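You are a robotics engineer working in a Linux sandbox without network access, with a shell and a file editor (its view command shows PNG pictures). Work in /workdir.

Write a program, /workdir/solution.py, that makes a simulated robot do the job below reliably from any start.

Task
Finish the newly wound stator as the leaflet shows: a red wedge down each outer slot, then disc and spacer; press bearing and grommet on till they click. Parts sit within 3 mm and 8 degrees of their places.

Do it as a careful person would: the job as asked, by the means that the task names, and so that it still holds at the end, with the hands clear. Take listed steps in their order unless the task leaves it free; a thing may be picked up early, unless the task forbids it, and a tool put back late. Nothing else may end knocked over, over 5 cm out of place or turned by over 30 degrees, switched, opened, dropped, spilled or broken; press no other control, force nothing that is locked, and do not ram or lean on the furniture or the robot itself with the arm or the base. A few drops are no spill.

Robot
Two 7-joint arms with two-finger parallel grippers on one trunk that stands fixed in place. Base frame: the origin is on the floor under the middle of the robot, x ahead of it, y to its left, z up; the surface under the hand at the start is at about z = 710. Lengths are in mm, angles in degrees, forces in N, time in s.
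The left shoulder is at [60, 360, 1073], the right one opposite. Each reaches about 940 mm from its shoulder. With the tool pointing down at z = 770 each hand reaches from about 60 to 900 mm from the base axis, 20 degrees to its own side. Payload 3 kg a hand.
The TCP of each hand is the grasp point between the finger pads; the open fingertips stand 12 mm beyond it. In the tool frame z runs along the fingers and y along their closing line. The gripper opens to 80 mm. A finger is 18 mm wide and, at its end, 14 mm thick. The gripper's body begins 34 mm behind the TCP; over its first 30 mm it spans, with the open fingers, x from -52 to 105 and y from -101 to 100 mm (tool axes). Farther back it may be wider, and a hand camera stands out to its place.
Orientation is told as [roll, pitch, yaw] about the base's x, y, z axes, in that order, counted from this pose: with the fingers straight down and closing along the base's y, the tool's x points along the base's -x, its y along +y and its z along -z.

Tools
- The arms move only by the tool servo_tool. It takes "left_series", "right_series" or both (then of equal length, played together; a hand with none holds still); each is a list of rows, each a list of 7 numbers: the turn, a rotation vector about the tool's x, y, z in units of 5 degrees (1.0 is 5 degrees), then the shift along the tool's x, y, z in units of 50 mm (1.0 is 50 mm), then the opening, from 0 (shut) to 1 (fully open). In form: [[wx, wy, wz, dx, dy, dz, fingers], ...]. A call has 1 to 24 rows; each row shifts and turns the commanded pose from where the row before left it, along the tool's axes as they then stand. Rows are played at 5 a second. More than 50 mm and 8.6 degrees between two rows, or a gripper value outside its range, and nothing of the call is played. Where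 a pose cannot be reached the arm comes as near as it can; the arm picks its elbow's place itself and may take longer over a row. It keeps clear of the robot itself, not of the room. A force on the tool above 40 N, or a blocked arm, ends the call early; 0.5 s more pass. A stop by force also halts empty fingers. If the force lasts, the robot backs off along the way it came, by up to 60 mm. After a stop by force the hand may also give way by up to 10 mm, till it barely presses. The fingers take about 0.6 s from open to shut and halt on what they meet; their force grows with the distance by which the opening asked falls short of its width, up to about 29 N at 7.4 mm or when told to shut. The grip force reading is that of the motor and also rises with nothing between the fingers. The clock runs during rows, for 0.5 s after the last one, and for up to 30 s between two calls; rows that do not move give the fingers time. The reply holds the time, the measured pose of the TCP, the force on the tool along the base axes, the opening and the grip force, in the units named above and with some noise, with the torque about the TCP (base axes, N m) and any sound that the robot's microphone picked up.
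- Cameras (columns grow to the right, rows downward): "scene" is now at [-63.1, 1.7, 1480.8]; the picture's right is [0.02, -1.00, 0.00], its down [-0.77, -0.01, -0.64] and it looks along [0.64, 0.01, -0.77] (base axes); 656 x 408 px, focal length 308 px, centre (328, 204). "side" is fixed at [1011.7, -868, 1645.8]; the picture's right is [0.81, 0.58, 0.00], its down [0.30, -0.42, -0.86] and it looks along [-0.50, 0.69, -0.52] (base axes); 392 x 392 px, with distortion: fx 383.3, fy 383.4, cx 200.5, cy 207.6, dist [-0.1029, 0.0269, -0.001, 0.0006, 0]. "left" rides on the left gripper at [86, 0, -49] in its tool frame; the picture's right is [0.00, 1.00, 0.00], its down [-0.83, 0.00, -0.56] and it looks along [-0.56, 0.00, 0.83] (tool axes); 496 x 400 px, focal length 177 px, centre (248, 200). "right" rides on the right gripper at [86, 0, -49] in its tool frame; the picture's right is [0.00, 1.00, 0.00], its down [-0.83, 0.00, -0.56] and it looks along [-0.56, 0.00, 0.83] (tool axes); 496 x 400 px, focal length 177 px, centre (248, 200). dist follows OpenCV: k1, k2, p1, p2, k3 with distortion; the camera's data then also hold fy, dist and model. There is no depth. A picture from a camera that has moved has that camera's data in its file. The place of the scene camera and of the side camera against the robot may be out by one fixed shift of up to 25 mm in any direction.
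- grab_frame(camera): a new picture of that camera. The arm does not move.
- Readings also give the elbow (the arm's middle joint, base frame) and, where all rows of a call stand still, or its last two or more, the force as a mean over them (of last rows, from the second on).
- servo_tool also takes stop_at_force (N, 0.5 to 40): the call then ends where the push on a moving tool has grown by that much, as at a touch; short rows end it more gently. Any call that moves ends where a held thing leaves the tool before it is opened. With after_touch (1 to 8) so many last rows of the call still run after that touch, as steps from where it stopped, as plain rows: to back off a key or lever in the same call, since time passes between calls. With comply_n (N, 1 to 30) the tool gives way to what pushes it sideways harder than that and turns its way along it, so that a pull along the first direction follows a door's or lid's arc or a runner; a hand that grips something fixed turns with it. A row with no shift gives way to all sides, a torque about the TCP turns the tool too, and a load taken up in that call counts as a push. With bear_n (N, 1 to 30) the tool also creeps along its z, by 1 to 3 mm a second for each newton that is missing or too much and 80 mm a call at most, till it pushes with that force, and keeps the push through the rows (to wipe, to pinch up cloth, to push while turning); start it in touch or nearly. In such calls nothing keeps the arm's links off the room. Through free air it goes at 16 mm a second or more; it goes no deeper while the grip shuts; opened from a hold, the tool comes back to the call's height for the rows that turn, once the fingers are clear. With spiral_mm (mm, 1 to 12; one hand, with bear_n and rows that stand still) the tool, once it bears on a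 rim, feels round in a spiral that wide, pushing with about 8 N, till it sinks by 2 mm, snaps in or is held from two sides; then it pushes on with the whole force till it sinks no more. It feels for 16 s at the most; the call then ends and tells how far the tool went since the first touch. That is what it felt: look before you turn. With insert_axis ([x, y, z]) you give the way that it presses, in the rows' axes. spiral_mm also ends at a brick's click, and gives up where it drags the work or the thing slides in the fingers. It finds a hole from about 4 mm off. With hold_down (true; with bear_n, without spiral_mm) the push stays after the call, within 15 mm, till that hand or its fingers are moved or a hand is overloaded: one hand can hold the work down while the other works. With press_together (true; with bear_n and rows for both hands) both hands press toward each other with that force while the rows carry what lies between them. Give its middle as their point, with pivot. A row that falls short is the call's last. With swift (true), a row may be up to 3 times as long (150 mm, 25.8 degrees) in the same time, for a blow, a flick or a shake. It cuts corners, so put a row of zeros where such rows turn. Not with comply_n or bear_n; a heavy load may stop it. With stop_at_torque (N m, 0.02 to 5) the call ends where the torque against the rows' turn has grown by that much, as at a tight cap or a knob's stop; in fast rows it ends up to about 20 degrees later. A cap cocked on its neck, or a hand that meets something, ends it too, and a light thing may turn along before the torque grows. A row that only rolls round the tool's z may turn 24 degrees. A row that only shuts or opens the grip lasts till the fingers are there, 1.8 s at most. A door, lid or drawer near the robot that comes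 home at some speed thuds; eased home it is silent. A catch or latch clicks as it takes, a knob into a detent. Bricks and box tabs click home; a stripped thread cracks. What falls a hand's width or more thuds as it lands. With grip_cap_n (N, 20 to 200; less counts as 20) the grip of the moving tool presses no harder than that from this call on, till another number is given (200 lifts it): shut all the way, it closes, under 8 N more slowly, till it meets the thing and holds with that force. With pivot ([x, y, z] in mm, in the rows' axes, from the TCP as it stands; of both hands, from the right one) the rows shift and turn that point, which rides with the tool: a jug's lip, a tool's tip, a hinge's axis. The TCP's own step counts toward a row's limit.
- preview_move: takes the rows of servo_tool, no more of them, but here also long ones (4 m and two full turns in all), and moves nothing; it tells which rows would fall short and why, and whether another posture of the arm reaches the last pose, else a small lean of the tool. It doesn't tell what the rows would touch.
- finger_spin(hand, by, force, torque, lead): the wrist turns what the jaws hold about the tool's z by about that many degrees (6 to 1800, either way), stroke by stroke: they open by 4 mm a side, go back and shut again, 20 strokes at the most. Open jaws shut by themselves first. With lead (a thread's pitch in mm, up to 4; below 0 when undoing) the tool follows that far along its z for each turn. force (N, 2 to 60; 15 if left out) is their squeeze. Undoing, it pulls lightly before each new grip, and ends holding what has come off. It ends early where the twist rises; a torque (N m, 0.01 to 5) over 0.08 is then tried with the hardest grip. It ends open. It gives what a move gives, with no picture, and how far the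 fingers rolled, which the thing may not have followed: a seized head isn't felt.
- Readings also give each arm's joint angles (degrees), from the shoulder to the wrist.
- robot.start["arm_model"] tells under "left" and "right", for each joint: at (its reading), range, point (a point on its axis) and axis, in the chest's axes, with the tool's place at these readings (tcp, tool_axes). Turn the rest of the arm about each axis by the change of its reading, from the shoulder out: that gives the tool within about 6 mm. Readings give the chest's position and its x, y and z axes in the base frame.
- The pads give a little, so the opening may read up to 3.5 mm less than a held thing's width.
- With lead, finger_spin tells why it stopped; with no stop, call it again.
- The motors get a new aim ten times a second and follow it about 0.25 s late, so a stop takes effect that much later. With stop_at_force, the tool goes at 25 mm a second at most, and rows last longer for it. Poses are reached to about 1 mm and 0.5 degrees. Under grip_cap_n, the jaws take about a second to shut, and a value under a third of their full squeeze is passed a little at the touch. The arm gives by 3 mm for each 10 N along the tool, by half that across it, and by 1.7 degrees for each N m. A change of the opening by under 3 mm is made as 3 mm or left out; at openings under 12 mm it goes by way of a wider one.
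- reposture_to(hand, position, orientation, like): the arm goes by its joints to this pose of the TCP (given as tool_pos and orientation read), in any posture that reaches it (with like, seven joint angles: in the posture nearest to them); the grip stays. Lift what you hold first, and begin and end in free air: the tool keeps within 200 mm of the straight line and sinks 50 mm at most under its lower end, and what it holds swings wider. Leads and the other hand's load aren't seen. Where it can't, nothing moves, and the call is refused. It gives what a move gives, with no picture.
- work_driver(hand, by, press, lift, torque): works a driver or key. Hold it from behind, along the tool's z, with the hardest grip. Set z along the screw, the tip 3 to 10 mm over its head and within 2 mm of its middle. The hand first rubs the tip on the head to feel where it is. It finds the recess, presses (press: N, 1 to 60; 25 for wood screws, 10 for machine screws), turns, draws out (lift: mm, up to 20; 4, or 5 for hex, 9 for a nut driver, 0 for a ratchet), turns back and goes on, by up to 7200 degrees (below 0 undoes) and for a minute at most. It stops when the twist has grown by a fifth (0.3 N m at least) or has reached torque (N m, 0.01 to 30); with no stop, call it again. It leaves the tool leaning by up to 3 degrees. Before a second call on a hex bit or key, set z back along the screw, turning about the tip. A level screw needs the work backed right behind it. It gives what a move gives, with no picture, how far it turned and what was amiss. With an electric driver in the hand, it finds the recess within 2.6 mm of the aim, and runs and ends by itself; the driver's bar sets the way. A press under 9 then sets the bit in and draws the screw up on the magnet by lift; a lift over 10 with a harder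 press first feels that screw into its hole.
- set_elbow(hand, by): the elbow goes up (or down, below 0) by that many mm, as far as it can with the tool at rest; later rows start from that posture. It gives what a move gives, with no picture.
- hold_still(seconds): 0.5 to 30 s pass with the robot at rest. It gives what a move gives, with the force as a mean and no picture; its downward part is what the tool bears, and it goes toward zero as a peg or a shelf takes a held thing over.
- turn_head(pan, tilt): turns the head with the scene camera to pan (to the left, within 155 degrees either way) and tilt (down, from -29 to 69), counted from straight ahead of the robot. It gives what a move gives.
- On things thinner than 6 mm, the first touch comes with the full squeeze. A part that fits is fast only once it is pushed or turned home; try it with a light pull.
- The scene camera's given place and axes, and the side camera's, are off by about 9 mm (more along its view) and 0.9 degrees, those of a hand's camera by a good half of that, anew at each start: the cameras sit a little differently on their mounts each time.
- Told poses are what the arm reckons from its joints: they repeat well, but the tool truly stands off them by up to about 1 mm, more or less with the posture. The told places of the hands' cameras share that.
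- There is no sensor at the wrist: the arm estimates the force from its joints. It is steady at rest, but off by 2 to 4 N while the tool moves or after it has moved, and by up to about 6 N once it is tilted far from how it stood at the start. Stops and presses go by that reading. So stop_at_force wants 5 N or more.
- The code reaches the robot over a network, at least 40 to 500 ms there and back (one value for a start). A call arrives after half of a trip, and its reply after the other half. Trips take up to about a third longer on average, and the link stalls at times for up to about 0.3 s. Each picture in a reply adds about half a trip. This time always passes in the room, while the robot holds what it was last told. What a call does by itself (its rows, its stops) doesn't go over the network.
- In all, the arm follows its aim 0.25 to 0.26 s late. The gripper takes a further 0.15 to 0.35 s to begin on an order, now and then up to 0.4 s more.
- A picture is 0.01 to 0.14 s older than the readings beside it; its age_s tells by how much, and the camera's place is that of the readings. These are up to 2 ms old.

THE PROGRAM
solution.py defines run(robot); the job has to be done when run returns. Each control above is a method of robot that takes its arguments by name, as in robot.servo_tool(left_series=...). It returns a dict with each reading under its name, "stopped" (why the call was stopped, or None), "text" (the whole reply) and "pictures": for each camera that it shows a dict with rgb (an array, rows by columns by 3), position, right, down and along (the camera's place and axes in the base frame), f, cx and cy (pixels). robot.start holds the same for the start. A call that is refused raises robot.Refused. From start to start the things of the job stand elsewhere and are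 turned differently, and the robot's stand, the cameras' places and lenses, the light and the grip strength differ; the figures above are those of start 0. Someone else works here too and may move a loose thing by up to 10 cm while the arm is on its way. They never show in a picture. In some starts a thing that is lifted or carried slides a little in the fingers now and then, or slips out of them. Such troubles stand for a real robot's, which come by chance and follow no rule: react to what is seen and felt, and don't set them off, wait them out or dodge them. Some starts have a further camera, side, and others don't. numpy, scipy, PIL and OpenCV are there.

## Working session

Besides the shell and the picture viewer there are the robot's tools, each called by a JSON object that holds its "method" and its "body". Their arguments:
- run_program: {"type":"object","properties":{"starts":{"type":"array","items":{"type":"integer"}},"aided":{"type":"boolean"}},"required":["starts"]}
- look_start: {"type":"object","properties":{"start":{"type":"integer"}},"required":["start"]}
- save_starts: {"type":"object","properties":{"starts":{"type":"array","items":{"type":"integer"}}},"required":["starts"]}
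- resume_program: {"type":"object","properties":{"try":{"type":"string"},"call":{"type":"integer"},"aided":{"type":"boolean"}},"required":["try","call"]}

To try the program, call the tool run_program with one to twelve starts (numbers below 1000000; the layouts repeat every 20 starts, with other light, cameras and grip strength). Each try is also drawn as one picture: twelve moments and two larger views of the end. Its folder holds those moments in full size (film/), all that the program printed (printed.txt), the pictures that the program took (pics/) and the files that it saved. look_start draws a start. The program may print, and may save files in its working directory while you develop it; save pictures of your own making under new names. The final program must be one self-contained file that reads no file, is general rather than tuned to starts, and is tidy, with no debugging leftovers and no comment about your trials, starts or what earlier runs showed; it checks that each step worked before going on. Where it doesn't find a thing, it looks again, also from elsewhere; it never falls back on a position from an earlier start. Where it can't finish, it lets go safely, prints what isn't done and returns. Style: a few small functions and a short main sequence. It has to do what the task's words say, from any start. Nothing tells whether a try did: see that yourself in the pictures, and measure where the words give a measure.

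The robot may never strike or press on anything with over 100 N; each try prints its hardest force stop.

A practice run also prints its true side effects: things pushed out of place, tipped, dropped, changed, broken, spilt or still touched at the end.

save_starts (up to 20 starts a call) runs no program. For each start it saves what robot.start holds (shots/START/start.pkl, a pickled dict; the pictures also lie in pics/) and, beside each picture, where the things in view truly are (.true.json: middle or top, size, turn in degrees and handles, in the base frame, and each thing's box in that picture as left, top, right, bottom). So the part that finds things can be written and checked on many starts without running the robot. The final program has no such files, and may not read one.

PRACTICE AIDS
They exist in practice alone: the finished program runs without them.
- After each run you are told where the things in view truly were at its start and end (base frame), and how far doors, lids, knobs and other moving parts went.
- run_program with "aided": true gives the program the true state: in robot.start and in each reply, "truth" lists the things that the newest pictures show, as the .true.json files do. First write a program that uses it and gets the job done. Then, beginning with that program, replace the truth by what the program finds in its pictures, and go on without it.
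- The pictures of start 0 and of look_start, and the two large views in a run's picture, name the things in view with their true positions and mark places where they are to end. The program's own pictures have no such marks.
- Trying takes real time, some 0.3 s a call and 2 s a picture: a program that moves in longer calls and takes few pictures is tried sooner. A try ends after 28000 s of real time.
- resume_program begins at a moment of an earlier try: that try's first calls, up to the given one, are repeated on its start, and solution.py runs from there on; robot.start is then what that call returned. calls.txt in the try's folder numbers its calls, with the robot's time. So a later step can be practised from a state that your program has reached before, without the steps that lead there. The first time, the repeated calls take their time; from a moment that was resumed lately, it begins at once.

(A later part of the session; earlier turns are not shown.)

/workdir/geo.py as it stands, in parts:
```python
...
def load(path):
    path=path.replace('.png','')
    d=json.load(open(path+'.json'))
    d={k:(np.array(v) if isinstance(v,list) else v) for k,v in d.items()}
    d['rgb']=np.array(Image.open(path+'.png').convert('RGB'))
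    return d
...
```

```bash
cd /workdir && ls && cat build.sh && for f in src/a_head.py src/b_view.py src/c_stator.py src/d_parts.py; do echo "=== $f"; cat $f; done
```

```text
__pycache__
build.sh
dev_tail.py
devlib.py
dv.py
exp
fit0.py
fit1.py
geo.py
mk.sh
mont.py
pics
plot.py
runs
shots
solution.py
src
start0
summ.py
t1.py
t2.py
t3.py
t4.py
t5.py
t6.py
t7.py
t8.py
v1.py
v2.py
#!/bin/bash
# build.sh dev [extra.py] | final
if [ "$1" = dev ]; then cat src/[a-z]_*.py dev_tail.py $2 > solution.py; else cat src/[a-z]_*.py | grep -v '#DEV' | cat -s > /tmp/s.py; python tidy.py /tmp/s.py solution.py; fi
python -m py_compile solution.py
=== src/a_head.py
"""Finish a wound stator: twelve wedges, disc, spacer, bearing and grommet.

Lengths are in mm and angles in degrees, in the robot's base frame.
"""
from collections import namedtuple

import cv2
import numpy as np
from scipy.ndimage import gaussian_filter1d, map_coordinates
from scipy.optimize import least_squares
from scipy.spatial import ConvexHull
from scipy.spatial.transform import Rotation
from scipy.special import expit

DEV = [] #DEV
UP = np.array([0.0, 0.0, 1.0])
TABLE, BOARD, RACK, BLOCK = 710.0, 718.0, 730.0, 750.0   # heights of the tops
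FACE, SHOULDER, SHAFT_END = 768.0, 788.0, 838.0          # heights on the stator


# ---------------------------------------------------------------- geometry

def heading(angle):
    """Level unit vector(s) at the given angle(s) from the x axis."""
    a = np.radians(angle)
    return np.stack([np.cos(a), np.sin(a), 0 * a], -1)


def turn(vector):
    """Rotation matrix of a rotation vector in degrees."""
    return Rotation.from_rotvec(np.radians(vector)).as_matrix()


def tool_axes(yaw=0.0, pitch=0.0, roll=0.0):
    """Tool axes (as columns) for an orientation as the robot tells it."""
    return Rotation.from_euler("xyz", [roll, pitch, yaw], degrees=True).as_matrix() @ np.diag([-1.0, 1.0, -1.0])


def at_height(point, z):
    return np.array([point[0], point[1], z], float)


def level_distance(a, b):
    return np.linalg.norm((np.asarray(a) - b)[..., :2], axis=-1)


def unit(v):
    return v / np.maximum(np.linalg.norm(v, axis=-1, keepdims=True), 1e-9)

=== src/b_view.py

# ---------------------------------------------------------------- pictures

class View:
    """A hand camera's picture; `trim` corrects the told pose (shift and turn in the camera's axes)."""

    def __init__(self, picture, trim=np.zeros(6), fingertip=None):
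        self.picture = picture
        self.rgb = picture["rgb"]
        told = np.stack([picture["right"], picture["down"], picture["along"]], 1)
        told = Rotation.from_matrix(told).as_matrix()
        self.origin = picture["position"] + told @ trim[:3]
        self.axes = told @ turn(trim[3:6])
        self.f, self.centre = picture["f"], np.array([picture["cx"], picture["cy"]])
        self.finger_row = np.inf if fingertip is None else self.project(fingertip)[1]

    def project(self, points):
        local = (points - self.origin) @ self.axes
        return self.centre + self.f * local[..., :2] / np.maximum(local[..., 2:], 1.0)

    def shows(self, points, margin=4):
        pixel = self.project(points)
        return ((pixel > margin) & (pixel < np.array(self.rgb.shape[1::-1]) - margin)).all(-1)

    def shows_clear(self, points):
        """In the picture, and short of the rows that the fingers reach."""
        return self.shows(points) & (self.project(points)[..., 1] < self.finger_row - 6)

    def on_level(self, pixel, z):
        """The point at height z that a pixel looks at."""
        ray = self.axes @ np.r_[(pixel - self.centre) / self.f, 1.0]
        return self.origin + ray * (z - self.origin[2]) / ray[2]

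    def sample(self, image, points):
        return sample(image, self.project(points))


def sample(image, pixels):
    """Bilinear values of an image at pixel positions."""
    if image.ndim == 3:
        return np.stack([sample(image[..., c], pixels) for c in range(image.shape[2])], -1)
    return map_coordinates(image, [pixels[..., 1] - 0.5, pixels[..., 0] - 0.5], output=np.float32, order=1, mode="nearest")


def level_grid(centre, half_x, half_y, step):
    """Points of a level rectangle round a centre, as an array of rows (x) and columns (y)."""
    x, y = np.mgrid[-int(half_x / step):int(half_x / step) + 1, -int(half_y / step):int(half_y / step) + 1]
    return centre + step * np.stack([x, y, 0 * x], -1)


def profiles(view, image, points, tangents, outwards, reach):
    """Image profiles across model edges: offsets (px), profiles, the edges' pixels and their normals."""
    pixel = view.project(points)
    along = unit(view.project(points + 0.1 * tangents) - pixel)
    normal = along[:, ::-1] * [1, -1]
    normal *= np.sign(np.sum(normal * (view.project(points + 0.1 * outwards) - pixel), 1) + 1e-9)[:, None]
    offsets = np.arange(-reach - 2, reach + 2.01, 0.25)
    line = pixel[:, None] + offsets[:, None] * normal[:, None]
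    values = np.mean([sample(image, line + s * along[:, None]) for s in (-0.7, 0.0, 0.7)], 0)
    return offsets, values, pixel, normal


def peaks(offsets, response):
    """Sub-pixel place and height of each row's maximum; the height is 0 where it lies at an end."""
    offsets, response = offsets[7:-7], response[:, 7:-7]
    i, row = np.argmax(response[:, 1:-1], 1) + 1, np.arange(len(response))
    before, top, after = response[row, i - 1], response[row, i], response[row, i + 1]
    shift = np.clip(0.5 * (before - after) / np.minimum(before - 2 * top + after, -1e-6), -1, 1)
    return offsets[i] + 0.25 * shift, np.where((top >= before) & (top >= after), top, 0)

=== src/c_stator.py

# ---------------------------------------------------------------- seeing the stator

def face_pattern():
    """Marks on the stator's face: points, directions from dark to bright, and which are thin slits."""
    marks = []
    for k in range(6):
        marks += [(20.5 * heading(60 * k - 18.0) + 4.1 * heading(a), heading(a), False) for a in np.arange(0.0, 360, 30)]
        marks += [(27.0 * heading(60 * k + 12.0) + 1.3 * heading(a), heading(a), False) for a in np.arange(0.0, 360, 60)]
    for a in np.arange(0.0, 360, 15):
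        marks += [(66 * heading(a + b), -heading(a + b), False) for b in (3.75, 7.5, 11.25)]
        marks += [(r * heading(a), heading(a + 90), True) for r in ((64.9,) if a % 30 else (52.0, 62.5, 64.5))]
    return tuple(np.array(column) for column in zip(*marks))


MARKS, MARK_NORMALS, SLITS = face_pattern()


def face_points(pose):
    """The marks for a stator pose: centre of the face, then its turn as a rotation vector."""
    return pose[:3] + MARKS @ turn(pose[3:6]).T


def find_marks(view, pose, reach, covered):
    """Where the marks show in a picture: (which were found, their pixels, their normals)."""
    points, normals = face_points(pose), MARK_NORMALS @ turn(pose[3:6]).T
    offsets, values, pixel, normal = profiles(view, view.rgb.min(2), points, np.cross(normals, UP), normals, reach)
    edge = 4 * gaussian_filter1d(values, 2.4, axis=1, order=1)
    slit = 16 * gaussian_filter1d(values, 3.0, axis=1, order=2)
    offset, strength = peaks(offsets, np.where(SLITS[:, None], slit, edge))
    found = (strength > 0.1 * values.max(1) + 1) & view.shows(points) & (level_distance(points, pose[:3]) > covered)
    rise = (view.origin - points) / (view.origin - points)[:, 2:]
    for height in np.arange(0, 72, 3):
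        radius = level_distance(points + height * rise, pose[:3])
        found &= radius > (11.5 if height < 20 else 9)                             # behind the shaft
        if 0 < height <= 6:
            found &= (np.abs(radius - 57.2) > 3.2) & (np.abs(radius - 42.5) > 6.5)  # behind the windings
    return found, pixel + offset[:, None] * normal, normal


def mark_errors(view, pose, marks, bloom):
    """Pixel errors of found marks; bright steel looks wider by `bloom` pixels."""
    found, pixel, normal = marks
    return (np.sum((view.project(face_points(pose)) - pixel) * normal, 1) - bloom * ~SLITS)[found]


def fit_face(view, pose, slack, reaches=(3, 2, 1.5), covered=0.0):
    """Refine a stator pose, each number within about its slack. Gives pose, marks and the count that fit."""
    x = np.zeros(7)
    for reach in reaches:
        marks = find_marks(view, pose + x[:6], reach, covered)
        x = least_squares(lambda x: np.r_[mark_errors(view, pose + x[:6], marks, x[6]), 0.25 * x / np.r_[slack, 0.3]],
                          x, loss="soft_l1", f_scale=reach / 12).x
    return pose + x[:6], marks, int(np.sum(np.abs(mark_errors(view, pose + x[:6], marks, x[6])) < 0.4))


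def spot_face(view, near, half, step):
    """Rough stator pose from its bright rings within `half` of a point, and how well it matches."""
    grid = level_grid(at_height(near, FACE), half + 70, half + 70, step)
    seen = view.sample(view.rgb.min(2), grid) * view.shows(grid)
    pattern = level_grid(np.zeros(3), 70, 70, step)
    best = (-1.0, None)
    for scale in np.arange(0.9, 1.11, 0.02):
        r = np.linalg.norm(pattern, axis=-1) / scale
        steel = np.where(r < 10, 0.4, (r < 35) | (np.abs(r - 51.5) < 2.5) | (np.abs(r - 63) < 3)).astype(np.float32)
        match = cv2.matchTemplate(seen, cv2.GaussianBlur(steel, (0, 0), 1), cv2.TM_CCOEFF_NORMED)
        _, score, _, (col, row) = cv2.minMaxLoc(match)
        if score > best[0]:
            best = score, view.origin + (grid[row + len(r) // 2, col + len(r) // 2] - view.origin) / scale
    score, centre = best
    yaws = np.arange(-30.0, 30, 1)
    holes = centre + 20.5 * heading(yaws[:, None] + np.arange(-18.0, 340, 60))
    darkness = gaussian_filter1d(view.sample(view.rgb.min(2), holes).sum(1), 4, mode="wrap")
    return np.r_[centre, 0, 0, yaws[np.argmin(darkness)]], score


def solve_trim(pictures, near):
    """A camera's trim and the stator's pose from pictures of its face at several turns of the hand."""
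    sights = []
    for picture in pictures:
        view = View(picture)
        pose, marks, count = fit_face(view, spot_face(view, near, 30, 0.8)[0], [9, 9, 9, 1, 1, 4], (4, 3, 2, 1.5, 1.5))
        if count > 80:
            sights.append((picture, marks, pose))
    if len(sights) < len(pictures) - 1:
        return None

    def unpack(x):
        return x[:6], np.r_[x[6:9], 0, 0, x[9]]

    def errors(x):
        trim, pose = unpack(x)
        return np.concatenate([mark_errors(View(p, trim), pose, m, x[10]) for p, m, _ in sights] + [2 * (x[8:9] - FACE)])

    rough = np.median([pose for _, _, pose in sights], 0)
    fit = least_squares(errors, np.r_[np.zeros(6), rough[:2], FACE, rough[5], 0], loss="soft_l1", f_scale=0.3)
    return unpack(fit.x) if np.median(np.abs(fit.fun)) < 0.6 else None


=== src/d_parts.py

# ---------------------------------------------------------------- seeing the round parts

def greenness(rgb):
    r, g, b = np.moveaxis(rgb, -1, 0)
    return (g - np.maximum(r, b)) / (g + 15)


def yellowness(rgb):
    r, g, b = np.moveaxis(rgb, -1, 0)
    return (1.5 * g - 0.5 * r - b) / (r + 15)


def redness(rgb):
    """About 0.6 on a wedge, 0.3 on the bearing's seal, and 0 or less on wood and copper."""
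    r, g, b = np.moveaxis(rgb, -1, 0)
    return (r - g - 2 * np.abs(g - b)) / (r + 15)


def orangeness(rgb):
    r, g, b = np.moveaxis(rgb, -1, 0)
    return (r - g - 0.7 * np.abs(g - b)) / (r + 15)


def blackness(rgb):
    return -0.5 * np.log(rgb.max(-1) + 8)


# circles: (radius, height over the middle, sides of the part from which it shows whole)
# band: radius and height of a circle that runs through the part's own colour
Part = namedtuple("Part", "name radius height grip circles colour band")
DISC = Part("disc", 28.0, 10.0, 27.0, [(13.5, 5, 1), (10.7, 5, 1), (28, -4, 0), (10.7, -5, -1)], greenness, (21, -3))
SPACER = Part("spacer", 14.5, 10.0, 29.0, [(14.4, 5, 1), (10.7, 5, 1), (14.4, -5, -1), (10.7, -5, -1)], yellowness, (12.6, 5))
BEARING = Part("bearing", 17.5, 11.0, 35.0, [(r, s * 5.4, s) for r in (17.2, 14.8, 10.9, 7.9) for s in (1, -1)], orangeness, (12.8, 5))
GROMMET = Part("grommet", 11.5, 15.0, 23.0, [(10, 7.5, 1), (4, 7.5, 1), (11.5, -7.5, -1), (7.9, -7.5, -1)], blackness, (5, 0))

Place = namedtuple("Place", "centre axis score")


def cross_axes(axis):
    """Two unit vectors square to an axis and to each other."""
    first = unit(np.cross(axis, [0.31, 0.95, 0.0]) + 1e-6)
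    return first, np.cross(axis, first)


def edge_tensor(view):
    """Products of the colour gradients at each pixel, on a logarithmic brightness scale."""
    if not hasattr(view, "tensor"):
        smooth = np.log(cv2.GaussianBlur(view.rgb.astype(np.float32), (0, 0), 0.7) + 12)
        du, dv = (cv2.Scharr(smooth, -1, *order) / 32 for order in ((1, 0), (0, 1)))
        view.tensor = np.stack([(du * du).mean(2), (du * dv).mean(2), (dv * dv).mean(2)], -1)
    return view.tensor


def edge_score(view, part, centres, axes):
    """How well a picture's edges follow the part's outline, for many poses at once."""
    centres, axes = centres[:, None], axes[:, None]
    first, second = cross_axes(axes)
    angle = np.linspace(0, 2 * np.pi, 32, endpoint=False)[:, None]
    out, tangent = np.cos(angle) * first + np.sin(angle) * second, np.cos(angle) * second - np.sin(angle) * first
    points, tangents, weights = [], [], []
    for radius, height, side in part.circles:
        circle = centres + radius * out + height * axes
        sight = view.origin - circle
        whole = side * np.sum(sight * axes, -1) >= 0
        near_half = (np.sum(sight * out, -1) > 0) & (radius > 0.85 * part.radius)
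        points.append(circle), tangents.append(tangent), weights.append(whole | near_half)
    flank = unit(np.cross(axes, view.origin - centres))
    steps = np.linspace(-0.4, 0.4, 4)[:, None] * part.height
    for side in (-1, 1):
        points.append(centres + side * flank * part.grip / 2 + steps * axes), tangents.append(axes + 0 * steps)
        weights.append(0 * points[-1][..., 0] + np.linalg.norm(np.cross(axes, unit(view.origin - centres)), axis=-1))
    points, tangents, weights = (np.concatenate(c, 1) for c in (points, tangents, weights))
    pixel = view.project(points)
    u, v = np.moveaxis(unit(view.project(points + 0.1 * tangents) - pixel), -1, 0)
    uu, uv, vv = np.moveaxis(sample(edge_tensor(view), pixel), -1, 0)
    across, along = uu * v * v - 2 * uv * u * v + vv * u * u, uu * u * u + 2 * uv * u * v + vv * v * v
    merit = (np.abs(across) + 1e-5) ** 0.25 - (np.abs(along) + 1e-5) ** 0.25
    return np.sum(merit * weights * view.shows(points), 1) / weights.sum(1)


def fit_part(views, part, centre, axis, spread, lean, count=240, rounds=14):
    """The best pose near a guess, by a shrinking random search; spread is in mm per axis, lean in degrees."""
    random = np.random.default_rng(0)
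    tilts = np.array(cross_axes(axis))
    mean, cover = np.zeros(5), np.diag(np.r_[np.ones(3) * spread, np.radians([lean, lean])] ** 2)
    for _ in range(rounds):
        x = np.vstack([mean, random.multivariate_normal(mean, cover, count)])
        centres, axes = centre + x[:, :3], unit(axis + x[:, 3:] @ tilts)
        score = np.mean([edge_score(view, part, centres, axes) for view in views], 0)
        best = x[np.argsort(-score)[:count // 10]]
        cover = 0.2 * cover + 0.8 * (best - mean).T @ (best - mean) / len(best)
        mean = best.mean(0)
    return Place(centre + mean[:3], unit(axis + mean[3:] @ tilts), score.max())
```

```bash
cd /workdir && for f in src/e_find.py src/f_wedge.py src/m_hand.py src/n_setup.py src/o_wedges.py src/z_main.py dev_tail.py dv.py; do echo "=== $f"; cat $f; done
```

```text
=== src/e_find.py

def band_colour(view, part, place):
    """The part's colour measure on the circle where it should show its own colour."""
    first, second = cross_axes(place.axis)
    angle = np.linspace(0, 2 * np.pi, 24, endpoint=False)[:, None]
    radius, height = part.band
    points = place.centre + height * place.axis + radius * (np.cos(angle) * first + np.sin(angle) * second)
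    return view.sample(view.rgb, points)


def colour_spots(view, part, centre, half, allowed, count):
    """The places round a centre where a picture shows most of a part's colour against the surroundings."""
    grid = level_grid(at_height(centre, BOARD + part.height / 2 + part.band[1]), half, half, 1.5)
    colour = part.colour(view.sample(view.rgb, grid))
    r = np.linalg.norm(level_grid(np.zeros(3), part.radius + 10, part.radius + 10, 1.5), axis=-1)
    band, around = np.abs(r - part.band[0]) < (5 if part is GROMMET else 2), np.abs(r - part.radius - 6) < 3
    contrast = cv2.filter2D(colour, -1, band / band.sum() - around / around.sum())
    contrast *= view.shows(grid) & allowed(grid)
    tops = np.argwhere((contrast >= cv2.dilate(contrast, np.ones((13, 13)))) & (contrast > 0.01))
    tops = sorted(map(tuple, tops), key=lambda i: -contrast[i])[:count]
    return [(grid[i] - part.band[1] * UP, contrast[i]) for i in tops]
=== src/f_wedge.py

# ---------------------------------------------------------------- seeing wedges

def wedge_corners(centre, axes, low=-17.0, high=17.0):
    """Corners of a wedge between two stations of its length; the axes are width, thickness, length."""
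    stations = [low, *(s for s in (-14, 14) if low < s < high), high]
    taper = np.interp(stations, [-17, -14, 14, 17], [0.63, 1, 1, 0.63])
    local = [(4 * t * a, t * b, s) for s, t in zip(stations, taper) for a in (-1, 1) for b in (-1, 1)]
    return centre + np.array(local) @ axes.T


def standing(yaw):
    """Axes of an upright wedge whose width lies along the given heading."""
    return np.stack([heading(yaw), heading(yaw + 90), UP], 1)


def outline_distance(view, corners, pixels):
    """Signed pixel distance from the outline of a convex body."""
    lines = ConvexHull(view.project(corners)).equations
    return (pixels @ lines[:, :2].T + lines[:, 2]).max(1)


def fit_red(views, shape, slack, window=None, border=4):
    """Fit a red convex body, shape(x) -> corners, with x within about its slack. Gives x and the match (0 to 1).

    Only pixels round window(x) count, if that is given."""
    window = window or shape
    x, count = np.zeros(len(slack)), len(slack)
    for _ in range(2):
        patches = []
        for view in views:
            pixel = view.project(window(x))
            low = np.clip(pixel.min(0) - border, 0, np.array(view.rgb.shape[1::-1]) - 3).astype(int)
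            high = np.clip(pixel.max(0) + border + 1, low + 3, view.rgb.shape[1::-1]).astype(int)
            rows, cols = np.mgrid[low[1]:high[1], low[0]:high[0]].reshape(2, -1)
            pixels = np.stack([cols, rows], 1) + 0.5
            near = outline_distance(view, window(x), pixels) < border
            if near.sum() < 12:
                return x, 0.0
            patches.append((view, pixels[near], np.maximum(redness(view.rgb[rows[near], cols[near]].astype(float)), 0)))
        seen = np.concatenate([red for _, _, red in patches])

        def drawn(x):
            return np.concatenate([expit(-outline_distance(v, shape(x), p) / 0.45) for v, p, _ in patches])

        fit = least_squares(lambda p: np.r_[p[count] * drawn(p[:count]) - seen, 0.1 * p[:count] / slack], np.r_[x, 0.5])
        x = fit.x[:count]
    match = np.corrcoef(drawn(x), seen + 1e-6 * np.arange(len(seen)) / len(seen))[0, 1]
    return x, match * min(1.0, fit.x[count] / 0.2)


def fit_racked(views, guess, yaw):
    """Middle of a wedge that stands in a rack near the guess, or None."""
    guess = at_height(guess, BOARD + 17)
    x, match = fit_red(views, lambda x: wedge_corners(guess + x, standing(yaw), low=-5), [4, 4, 0.05])
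    DEV.append(('rack',round(match,2))) #DEV
    return guess + x if match > 0.7 else None


def spot_racked(views, near, allowed):
    """Middles of the wedges that stand in a rack round a point."""
    grid = level_grid(at_height(near, BOARD + 17), 150, 180, 1.0)
    votes = [np.mean([view.sample(np.maximum(redness(view.rgb.astype(np.float32)), 0), grid + h * UP)
                      for h in (-2, 2, 6, 10, 14)], 0) * view.shows(grid) for view in views]
    votes = cv2.GaussianBlur(np.min(votes, 0), (0, 0), 1) * allowed(grid)
    tops = np.argwhere((votes >= cv2.dilate(votes, np.ones((25, 25)))) & (votes > 0.08))
    found = [fit_racked(views, grid[i], 0.0) for i in sorted(map(tuple, tops), key=lambda i: -votes[i])[:12]]
    return [p for p in found if p is not None]


def fit_held(view, centre, axes):
    """Middle of the wedge in the fingers, which may have slid along its length, or None if it is gone."""
    stations, across = np.arange(-42.0, -1, 0.5), np.arange(-2.0, 2.1, 0.5)
    strip = centre + stations[:, None, None] * axes[:, 2] + across[:, None] * axes[:, 1]
    red = redness(view.sample(view.rgb, strip)).max(1)
    run = np.cumsum(red[::-1] - 0.18)[::-1]
    if run.max() < 1.0:
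        return None
    centre = centre + (stations[np.argmax(run)] + 17) * axes[:, 2]
    x, match = fit_red([view], lambda x: wedge_corners(centre + axes[:, 1:] @ x, axes), [2, 2],
                       window=lambda x: wedge_corners(centre + axes[:, 1:] @ x, axes, high=-9))
    DEV.append(('held',round(match,2))) #DEV
    return centre + axes[:, 1:] @ x if match > 0.6 else None


def seated_height(view, slot, axes):
    """How far a wedge in the slot stands above its seat, or None if none shows there."""
    stations = np.arange(10.0, 45, 0.5)
    strip = slot + stations[:, None, None] * UP + np.arange(-1.5, 1.6, 0.5)[:, None] * axes[:, 1]
    run = np.cumsum(redness(view.sample(view.rgb, strip)).max(1) - 0.2)
    if run.max() < 0.8:
        return None
    rise = max(0.0, stations[np.argmax(run)] - 19)
    x, match = fit_red([view], lambda x: wedge_corners(slot + axes @ [0, x[0], rise + x[1]], axes, low=1 - rise), [1, 2],
                       window=lambda x: wedge_corners(slot + axes @ [0, x[0], rise + x[1]], axes, low=10))
    DEV.append(('seat',round(match,2),x.round(1))) #DEV
    return rise + x[1] if match > 0.5 else None
=== src/m_hand.py

# ---------------------------------------------------------------- moving

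class Unfinished(Exception):
    """A step that could not be done."""


class Hand:
    """One arm with its gripper and camera."""

    def __init__(self, robot, side):
        self.robot, self.side, self.reading = robot, side, robot.start
        self.sign = 1 if side == "left" else -1
        self.opening = float(np.clip(self.width, 0, 80))
        self.trim = np.zeros(6)
        self.stator = None   # pose of the stator's face as this hand last measured it

    @property
    def pos(self):
        return np.array(self.reading[self.side + "_tool_pos"])

    @property
    def axes(self):
        return tool_axes(*self.reading[self.side + "_orientation"][::-1])

    @property
    def force(self):
        return np.array(self.reading[self.side + "_force"])

    @property
    def width(self):
        return self.reading[self.side + "_grip_width"]

    def play(self, steps, **options):
        """Play steps of (turn, shift) in the tool's axes. True if they ran to their end."""
        rows = [[*map(float, np.r_[np.asarray(w) / 5, np.asarray(d) / 50]), self.opening / 80] for w, d in steps]
        for first in range(0, len(rows), 24):
            self.reading = self.robot.servo_tool(**{self.side + "_series": rows[first:first + 24]}, **options)
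            if self.reading["stopped"]:
                return False
        return True

    def steps(self, poses, stride):
        """Steps that lead in straight lines through poses of (position, axes)."""
        steps, pos, axes = [], self.pos, self.axes
        for to_pos, to_axes in poses:
            spin = np.degrees(Rotation.from_matrix(axes.T @ to_axes).as_rotvec())
            count = int(np.ceil(max(np.linalg.norm(to_pos - pos) / stride, np.linalg.norm(spin) / 8, 1)))
            steps += [(spin / count, (axes @ turn(spin * i / count)).T @ (to_pos - pos) / count) for i in range(count)]
            pos, axes = to_pos, to_axes
        return steps

    def move(self, pos, axes=None, stride=40, **options):
        return self.play(self.steps([(pos, self.axes if axes is None else axes)], stride), **options)

    def travel(self, pos, axes, over=870.0):
        """Up to a safe height, across and down."""
        over = max(over, pos[2])
        poses = [(at_height(self.pos, over), self.axes)] if self.pos[2] < over - 3 else []
        poses += [(at_height(pos, over), axes)] + ([(pos, axes)] if pos[2] < over - 1 else [])
        if not self.play(self.steps(poses, 40)) or np.linalg.norm(self.pos - pos) > 8:
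            raise Unfinished(f"the {self.side} hand could not get to {np.round(pos)}")

    def settle(self, point, target, axes, tolerance):
        """Bring a point (tool frame) onto a level target, within a tolerance along and across the tool's heading.

        The arm lands up to 0.5 mm off its aim; a short wiggle draws that error anew."""
        across = unit(axes[:, 1] * [1, 1, 0])
        frame = np.stack([np.cross(across, UP), across])
        for attempt in range(12):
            error = target - self.pos - self.axes @ point
            if (np.abs(frame @ error) < np.array(tolerance) * (1 + attempt / 12)).all() and abs(error[2]) < 1:
                break
            goal = target - axes @ point
            self.play(self.steps([(goal + 2.5 * heading(137.0 * attempt), axes), (goal, axes)], 40))
        DEV.append(('settle',attempt)) #DEV

    def grip(self, opening):
        """Set the opening in mm and wait for the fingers."""
        self.opening = opening
        self.play([(np.zeros(3), np.zeros(3))] * 4)

    def look(self):
        picture = self.robot.grab_frame(camera=self.side)["pictures"][self.side]
        self.robot.log(self) #DEV
        return View(picture, self.trim, self.pos + self.axes @ [11, 0, 13])

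    def park(self):
        self.travel(np.array([430.0, 370.0 * self.sign, 980.0]), tool_axes())

=== src/n_setup.py

# ---------------------------------------------------------------- getting to know the bench

def find_stator(hand):
    """Rough middle of the stator's face, looked for from several places."""
    for x, y in ((560, 0), (560, 130), (560, -130), (450, 0), (660, 0), (450, 200), (450, -200)):
        hand.travel(np.array([x, y, 1030.0]), tool_axes(), over=1000)
        view = hand.look()
        pose, score = spot_face(view, hand.pos, 170, 1.5)
        if score > 0.42:
            return at_height(view.on_level(view.project(pose[:3]), FACE), FACE)
    raise Unfinished("the stator was not found")


def calibrate(hand, near):
    """Find how the hand's camera really sits, and with it the stator's pose."""
    for extra in (0, 20, 40):
        pictures = []
        for yaw, pitch, ahead, z in ((0, 0, 15, 885), (-70, 0, 15, 865), (-70, 30, 50, 875), (0, -30, 10, 890),
                                     (70, 30, 50, 875), (70, 0, 15, 865)):
            hand.travel(at_height(near + ahead * heading(yaw), z + extra), tool_axes(yaw, pitch), over=865)
            pictures.append(hand.look().picture)
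        solved = solve_trim(pictures, near)
        if solved:
            hand.trim, hand.stator = solved
            print(hand.side,hand.trim,hand.stator) #DEV
            return
    raise Unfinished(f"the {hand.side} camera could not be calibrated")


def measure_stator(hand, view, covered=0.0):
    """Update the hand's idea of the stator's pose from a close picture; the stator can turn on its block."""
    for guess in (lambda: hand.stator, lambda: respot(view, hand.stator)):
        pose, _, count = fit_face(view, guess(), [3, 3, 0.4, 0.05, 0.05, 3], covered=covered)
        DEV.append(('face',count)) #DEV
        if count > (35 if covered else 60):
            hand.stator = np.r_[pose[:3], 0, 0, pose[5]]
            return True
    return False


def respot(view, old):
    """A fresh rough pose, with the turn kept nearest to the old one."""
    pose = spot_face(view, old[:3], 30, 0.8)[0]
    return np.r_[view.on_level(view.project(pose[:3]), old[2]), 0, 0, old[5] + (pose[5] - old[5] + 30) % 60 - 30]


def on_bench(stator, points):
    """Which points are bench or board, rather than under the block or the leaflet."""
    x, y = np.moveaxis((points - stator[:3])[..., :2], -1, 0)
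    return (np.maximum(np.abs(x), np.abs(y)) > 76) & ~((x > 86) & (y > -160) & (y < 265))

=== src/o_wedges.py

# ---------------------------------------------------------------- wedges

SLOT_RADIUS = 61.8
WEDGE_PITCH = -30.0   # leaning the hand lets it pass the shaft and keeps it off the leaflet


def survey_rack(hand):
    """The wedges in the rack on this hand's side, nearest to the stator first, and the heading of their width."""
    centre = hand.stator[:3]
    for ahead in (10, -60, 70):
        views = []
        for side in (250, 170):
            hand.travel(at_height(centre + [ahead, hand.sign * side, 0], 880), tool_axes())
            views.append(hand.look())
        found = spot_racked(views, centre + [ahead - 40, hand.sign * 210, 0],
                            lambda p: on_bench(hand.stator, p) & (hand.sign * (p - centre)[..., 1] > 0))
        if found:
            found.sort(key=lambda p: hand.sign * p[1])
            dx, dy = hand.sign * (found[-1] - found[0])[:2]
            return found, np.degrees(np.arctan2(-dx, dy)) if len(found) > 1 else 0.0
    return [], 0.0


def take_wedge(hand, guess, yaw):
    """Draw a wedge from the rack. Gives its middle and axes in the tool's frame, or None."""
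    axes = tool_axes(yaw, WEDGE_PITCH)
    reach = 13.5 * UP - 7 * heading(yaw)
    hand.opening = 16
    hand.travel(guess + reach + 65 * UP + 70 * hand.sign * heading(yaw + 90), axes, over=850)
    views = [hand.look()]
    hand.move(guess + reach + 45 * UP, axes)
    wedge = fit_racked(views + [hand.look()], guess, yaw)
    if wedge is None:
        return None
    hand.settle(-axes.T @ reach, wedge + 24 * UP, axes, (0.6, 0.4))
    if not hand.move(hand.pos - 24 * UP, axes, stride=5, stop_at_force=8):
        hand.move(hand.pos + 40 * UP)
        return None
    hand.grip(0)
    held = hand.axes.T @ (wedge - hand.pos) * [1, 0, 1], axes.T @ standing(yaw)
    gripped = 0.5 < hand.width < 3.5
    hand.robot.note('take',wedge,'red wedge',hand,hand.width) #DEV
    if not gripped:
        hand.grip(16)
    hand.move(hand.pos + 18 * UP, axes, stride=6)
    return held if gripped else None


def slot_pose(hand, angle):
    """Middle of a wedge seated in the slot at this angle of the stator, and the heading of its width."""
    angle += hand.stator[5]
    return hand.stator[:3] + SLOT_RADIUS * heading(angle) - UP, angle - 90 * hand.sign


def set_wedge(hand, angle, centre, wedge_axes):
    """Guide the held wedge into a slot and let it slide home. False if it left the fingers on the way."""
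    for outward, sideways in ((0, 0), (0.6, 0), (0, 0.9), (0, -0.9), (-0.6, 0), (0.6, 1.8), (0.6, -1.8), (1.2, 0)):
        slot, yaw = slot_pose(hand, angle)
        axes = standing(yaw) @ wedge_axes.T
        hand.travel(slot + 70 * UP - axes @ centre, axes, over=850)
        view = hand.look()
        seen = fit_held(view, hand.pos + hand.axes @ centre, hand.axes @ wedge_axes) if hand.width > 0.5 else None
        if seen is None:
            return False
        print('  slid',wedge_axes.T@(hand.axes.T @ (seen - hand.pos)-centre),end=' ') #DEV
        hand.robot.note('',seen,'red wedge',hand,hand.width) #DEV
        centre = hand.axes.T @ (seen - hand.pos)
        if not measure_stator(hand, view):
            continue
        slot, yaw = slot_pose(hand, angle)
        axes = standing(yaw) @ wedge_axes.T
        tip = centre - 17 * wedge_axes[:, 2]
        mouth = slot + UP + outward * unit(slot + UP - hand.stator[:3]) + sideways * heading(yaw)
        hand.move(mouth + 8 * UP - axes @ tip, axes, stride=20)
        hand.settle(tip, mouth + 8 * UP, axes, (0.4, 0.3))
        hand.move(at_height(hand.pos, mouth[2] + 22.5), axes, stride=1.5, stop_at_force=5)
        depth = mouth[2] - (hand.pos + hand.axes @ tip)[2]
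        print('  slot',angle,'depth %.1f'%depth,bool(hand.reading['stopped']),standing(yaw).T@(hand.pos + hand.axes @ tip-mouth),hand.stator[[0,1,2,5]]) #DEV
        if depth > 4:
            hand.grip(14)
            hand.move(hand.pos + 50 * UP, axes, stride=15)
            rise = seated_height(hand.look(), slot, standing(yaw))
            hand.robot.note('  rise %s'%(rise and round(rise,1)),slot,'red wedge',hand,DEV); DEV.clear() #DEV
            return True
    raise Unfinished("a wedge does not go into its slot")

=== src/z_main.py

def run(robot):
    robot=Dev(robot) #DEV
    left, right = Hand(robot, "left"), Hand(robot, "right")
    try:
        left.park()
        near = find_stator(right)
        for hand in (right, left):
            calibrate(hand, near)
            rack, yaw = survey_rack(hand)
            for angle in (15, 45, 75, 105, 135, 165):
                held = take_wedge(hand, rack.pop(0), yaw)
                if held is None or not set_wedge(hand, hand.sign * angle, *held): print('LOST',DEV); DEV.clear()
            hand.park()
    finally:
        robot.save() #DEV
=== dev_tail.py


import pickle
np.set_printoptions(suppress=True,precision=1,linewidth=250)
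class Dev:
    def __init__(s,r): s.r=r; s.L=[]; s.last=r.start; s.Refused=r.Refused; s.start=r.start; s.truth=r.start.get('truth'); s.n=0
    def __getattr__(s,k):
        f=getattr(s.r,k)
        def g(**kw):
            r=f(**kw); s.last=r; s.n+=1
            if k=='grab_frame': s.truth=r.get('truth')
            x=[l for l in r['text'].split('\n') if any(w in l for w in ('sound','click','thud','crack','heard','left the','short','microphone'))]
            if x: print('#%d'%s.n,x)
            return r
        return g
    def log(s,h): s.L.append(dict(cam=h.side,pic=s.last['pictures'][h.side],last={k:v for k,v in h.reading.items() if k not in('pictures','truth')},truth=s.truth,trim=h.trim,stator=h.stator,n=s.n))
    def note(s,tag,p,name,h,*x):
        T=[t for t in s.truth or [] if name in t['name']]; o=''
        if T and p is not None: t=min(T,key=lambda t:np.linalg.norm(t['centre']-p)); o='true-seen %s tilt %s'%(t['centre']-p,t['tilt'])
        print(tag,'#%d/%d'%(s.n,len(s.L)-1),p,o,*[' '.join(' '.join(map(str,e)) for e in y) if y is DEV else y for y in x])
    def save(s): pickle.dump(s.L,open('log.pkl','wb')); print('\n'*40)
=== dv.py
import glob,pickle,time,numpy as np
from PIL import Image
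np.set_printoptions(suppress=True,precision=2,linewidth=200)
for _f in sorted(glob.glob('/workdir/src/[a-z]_*.py')): exec(compile(open(_f).read(),_f,'exec'))
def log(d): return pickle.load(open(d+'/log.pkl','rb'))
def tru(L,name):
    o={}
    for l in L:
        for t in l['truth'] or []:
            if name in t['name']: o[tuple(t['centre'])]=t
    return list(o.values())
def show(ims,cols,f='/tmp/m.png'):
    h=max(i.shape[0] for i in ims); w=max(i.shape[1] for i in ims)
    W=np.zeros((h*((len(ims)+cols-1)//cols),w*cols,3),np.uint8)
    for k,i in enumerate(ims):
        i=np.clip(i,0,255); W[k//cols*h:k//cols*h+i.shape[0],k%cols*w:k%cols*w+i.shape[1]]=i if i.ndim==3 else i[...,None]
    Image.fromarray(W).save(f)
D13=[f'runs/013_start{s}' for s in (1,2,3,4,6,7,8,9,12,18,19)]
```

View /workdir/start0/pics/000_scene.png

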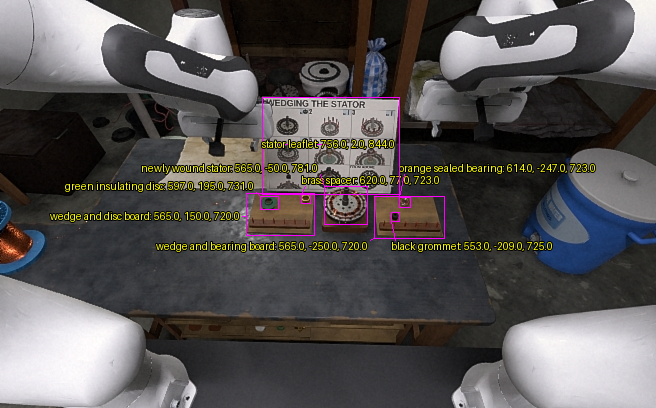

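```bash
cd /workdir && ls runs runs/014_start0 shots/0 exp; cat shots/0/pics/*scene*.true.json | head -c 2500; echo; python - <<'E'
import json,glob,numpy as np
for s in range(20):
    T={}
    for f in glob.glob(f'shots/{s}/**/*.true.json',recursive=True):
        j=json.load(open(f))
        j=j if isinstance(j,list) else j.get('things',j)
        for t in j: T[(t['name'],tuple(t['centre']))]=t
    st=[t for t in T.values() if 'stator' in t['name']][0]['centre']
    o=f'{s} st {st[0]:.0f},{st[1]:.0f} '
    for n in ('disc','spacer','bearing','grommet'):
        for t in T.values():
            if n in t['name'] and 'stand' not in t['name']: o+=f"| {t['name'][-7:]} {t['centre'][0]-st[0]:.0f},{t['centre'][1]-st[1]:.0f},{t['centre'][2]:.0f} t{t.get('tilt',0):.0f} "
    print(o)
E
```

```text
exp:
e10.py
e11.py
e2.py
e3.py
e4.py
e5.py
e6.py
e7.py
e8.py
e9.py

runs:
002_start6
003_start0
004_start0
005_start0
006_start0
007_start0
008_start0
009_start0
010_start0
011_start0
012_start0
013_start1
013_start12
013_start14
013_start18
013_start19
013_start2
013_start3
013_start4
013_start6
013_start7
013_start8
013_start9
014_start0

runs/014_start0:
calls.txt
film
film.png
log.pkl
pics
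printed.txt
solution.py

shots/0:
pics
start.pkl
{"time_s": 0.0, "things": [{"name": "long red wedge", "centre": [513.0, 230.0, 735.0], "size": [2.0, 8.0, 34.0], "yaw": -90.0, "tilt": 0, "foot_top_z": [718.0, 752.0]}, {"name": "long red wedge", "centre": [513.0, -170.0, 735.0], "size": [2.0, 8.0, 34.0], "yaw": -90.0, "tilt": 0, "foot_top_z": [718.0, 752.0]}, {"name": "long red wedge", "centre": [513.0, 198.0, 735.0], "size": [2.0, 8.0, 34.0], "yaw": -90.0, "tilt": 0, "foot_top_z": [718.0, 752.0]}, {"name": "long red wedge", "centre": [513.0, -202.0, 735.0], "size": [2.0, 8.0, 34.0], "yaw": -90.0, "tilt": 0, "foot_top_z": [718.0, 752.0]}, {"name": "long red wedge", "centre": [513.0, 166.0, 735.0], "size": [2.0, 8.0, 34.0], "yaw": -90.0, "tilt": 0, "foot_top_z": [718.0, 752.0]}, {"name": "long red wedge", "centre": [513.0, 134.0, 735.0], "size": [2.0, 8.0, 34.0], "yaw": -90.0, "tilt": 0, "foot_top_z": [718.0, 752.0]}, {"name": "long red wedge", "centre": [513.0, 102.0, 735.0], "size": [2.0, 8.0, 34.0], "yaw": -90.0, "tilt": 0, "foot_top_z": [718.0, 752.0]}, {"name": "long red wedge", "centre": [513.0, 70.0, 735.0], "size": [2.0, 8.0, 34.0], "yaw": -90.0, "tilt": 0, "foot_top_z": [718.0, 752.0]}, {"name": "green insulating disc", "centre": [597.0, 195.0, 731.0], "size": [56.0, 56.0, 10.0], "yaw": -90.0, "tilt": 0, "foot_top_z": [726.0, 736.0], "box": [260, 196, 278, 209]}, {"name": "brass spacer", "centre": [620.0, 77.0, 723.0], "size": [29.0, 29.0, 10.0], "yaw": 47.0, "tilt": 0, "foot_top_z": [718.0, 728.0], "box": [301, 194, 310, 203]}, {"name": "orange sealed bearing", "centre": [614.0, -247.0, 723.0], "size": [35.0, 35.0, 11.0], "yaw": -34.0, "tilt": 0, "foot_top_z": [718.0, 729.0], "box": [399, 197, 410, 207]}, {"name": "black grommet", "centre": [553.0, -209.0, 725.0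], "size": [23.0, 23.0, 15.0], "yaw": 100.0, "tilt": 0, "foot_top_z": [718.0, 733.0], "box": [391, 212, 399, 221]}, {"name": "wedge and disc board", "centre": [565.0, 150.0, 720.0], "size": [200.0, 160.0, 20.0], "yaw": -90.0, "tilt": 0, "foot_top_z": [710.0, 730.0], "box": [246, 193, 314, 235]}, {"name": "wedge and bearing board", "centre": [565.0, -250.0, 720.0], "size": [200.0, 160.0, 20.0], "yaw": -90.0, "tilt": 0, "foot_top_z": [710.0, 730.0], "box": [374, 196, 444, 238]}, {"name": "newly wound stator", "centre": [565.0, -50.0, 781.0], "size": [132.0, 132.0, 113.0], "yaw": -90.0, "tilt": 0, "foot_top_z": [725.0, 838.0], "box": [324, 186, 367, 224]}, {"name": "stator leaflet", "centre": [756.0, 2.0, 844.0], "size": [420.0, 193.0, 265.0]
0 st 565,-50 | ng disc 32,245,731 t0 | c board 0,200,720 t0 |  spacer 55,127,723 t0 | bearing 49,-197,723 t0 | g board 0,-200,720 t0 | grommet -12,-159,725 t0 
1 st 515,100 | ng disc 32,245,731 t0 | c board 0,200,720 t0 |  spacer 26,126,723 t0 | bearing -4,-309,721 t19 | g board -10,-200,720 t0 | grommet 82,-190,721 t22 
2 st 565,0 | ng disc 32,245,731 t0 | c board 0,200,720 t0 |  spacer 16,154,723 t0 | bearing 58,-157,723 t0 | g board -3,-189,720 t0 | grommet 41,-263,725 t0 
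3 st 515,100 | ng disc 24,247,731 t0 | c board -6,201,720 t0 |  spacer 22,129,723 t0 | bearing -92,-292,720 t17 | g board 0,-200,720 t0 | grommet -92,-235,721 t23 
4 st 706,52 | ng disc -159,193,731 t0 | c board -191,148,720 t0 |  spacer -206,54,723 t0 | bearing -182,-251,723 t0 | g board -197,-268,720 t0 | grommet -160,-173,725 t0 
5 st 515,100 | ng disc 25,249,731 t0 |  spacer 55,134,723 t0 | bearing 43,-111,723 t0 | g board 0,-200,720 t0 | grommet 3,-199,725 t0 
6 st 565,-50 | ng disc 32,245,731 t0 | c board 0,200,720 t0 |  spacer -2,147,723 t0 | bearing 4,-167,723 t0 | g board 0,-200,720 t0 | grommet 115,-207,717 t180 
7 st 706,102 | ng disc -159,193,731 t0 | c board -191,148,720 t0 |  spacer -159,98,723 t0 | bearing -190,-342,723 t0 | g board -191,-252,720 t0 | grommet -74,-307,717 t180 
8 st 706,102 | ng disc -159,193,731 t0 | c board -191,148,720 t0 |  spacer -129,86,723 t0 | bearing -190,-249,723 t0 | g board -199,-240,720 t0 | grommet -101,-324,717 t0 
9 st 515,0 | ng disc 32,245,731 t0 | c board 0,200,720 t0 |  spacer -15,122,723 t0 | bearing 12,-291,723 t0 | g board 0,-200,720 t0 | grommet -1,-222,725 t0 
10 st 515,100 | ng disc 32,245,731 t0 | c board 0,200,720 t0 |  spacer -10,104,723 t0 | bearing 33,-239,723 t0 | g board 0,-200,720 t0 | grommet -1,-105,725 t0 
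11 st 706,52 | ng disc -164,191,731 t0 | c board -195,146,720 t0 |  spacer -192,83,723 t0 | bearing -150,-164,723 t0 | g board -193,-252,720 t0 | grommet -196,-334,725 t0 Traceback (most recent call last):
  File "<stdin>", line 8, in <module>
IndexError: list index out of range
```

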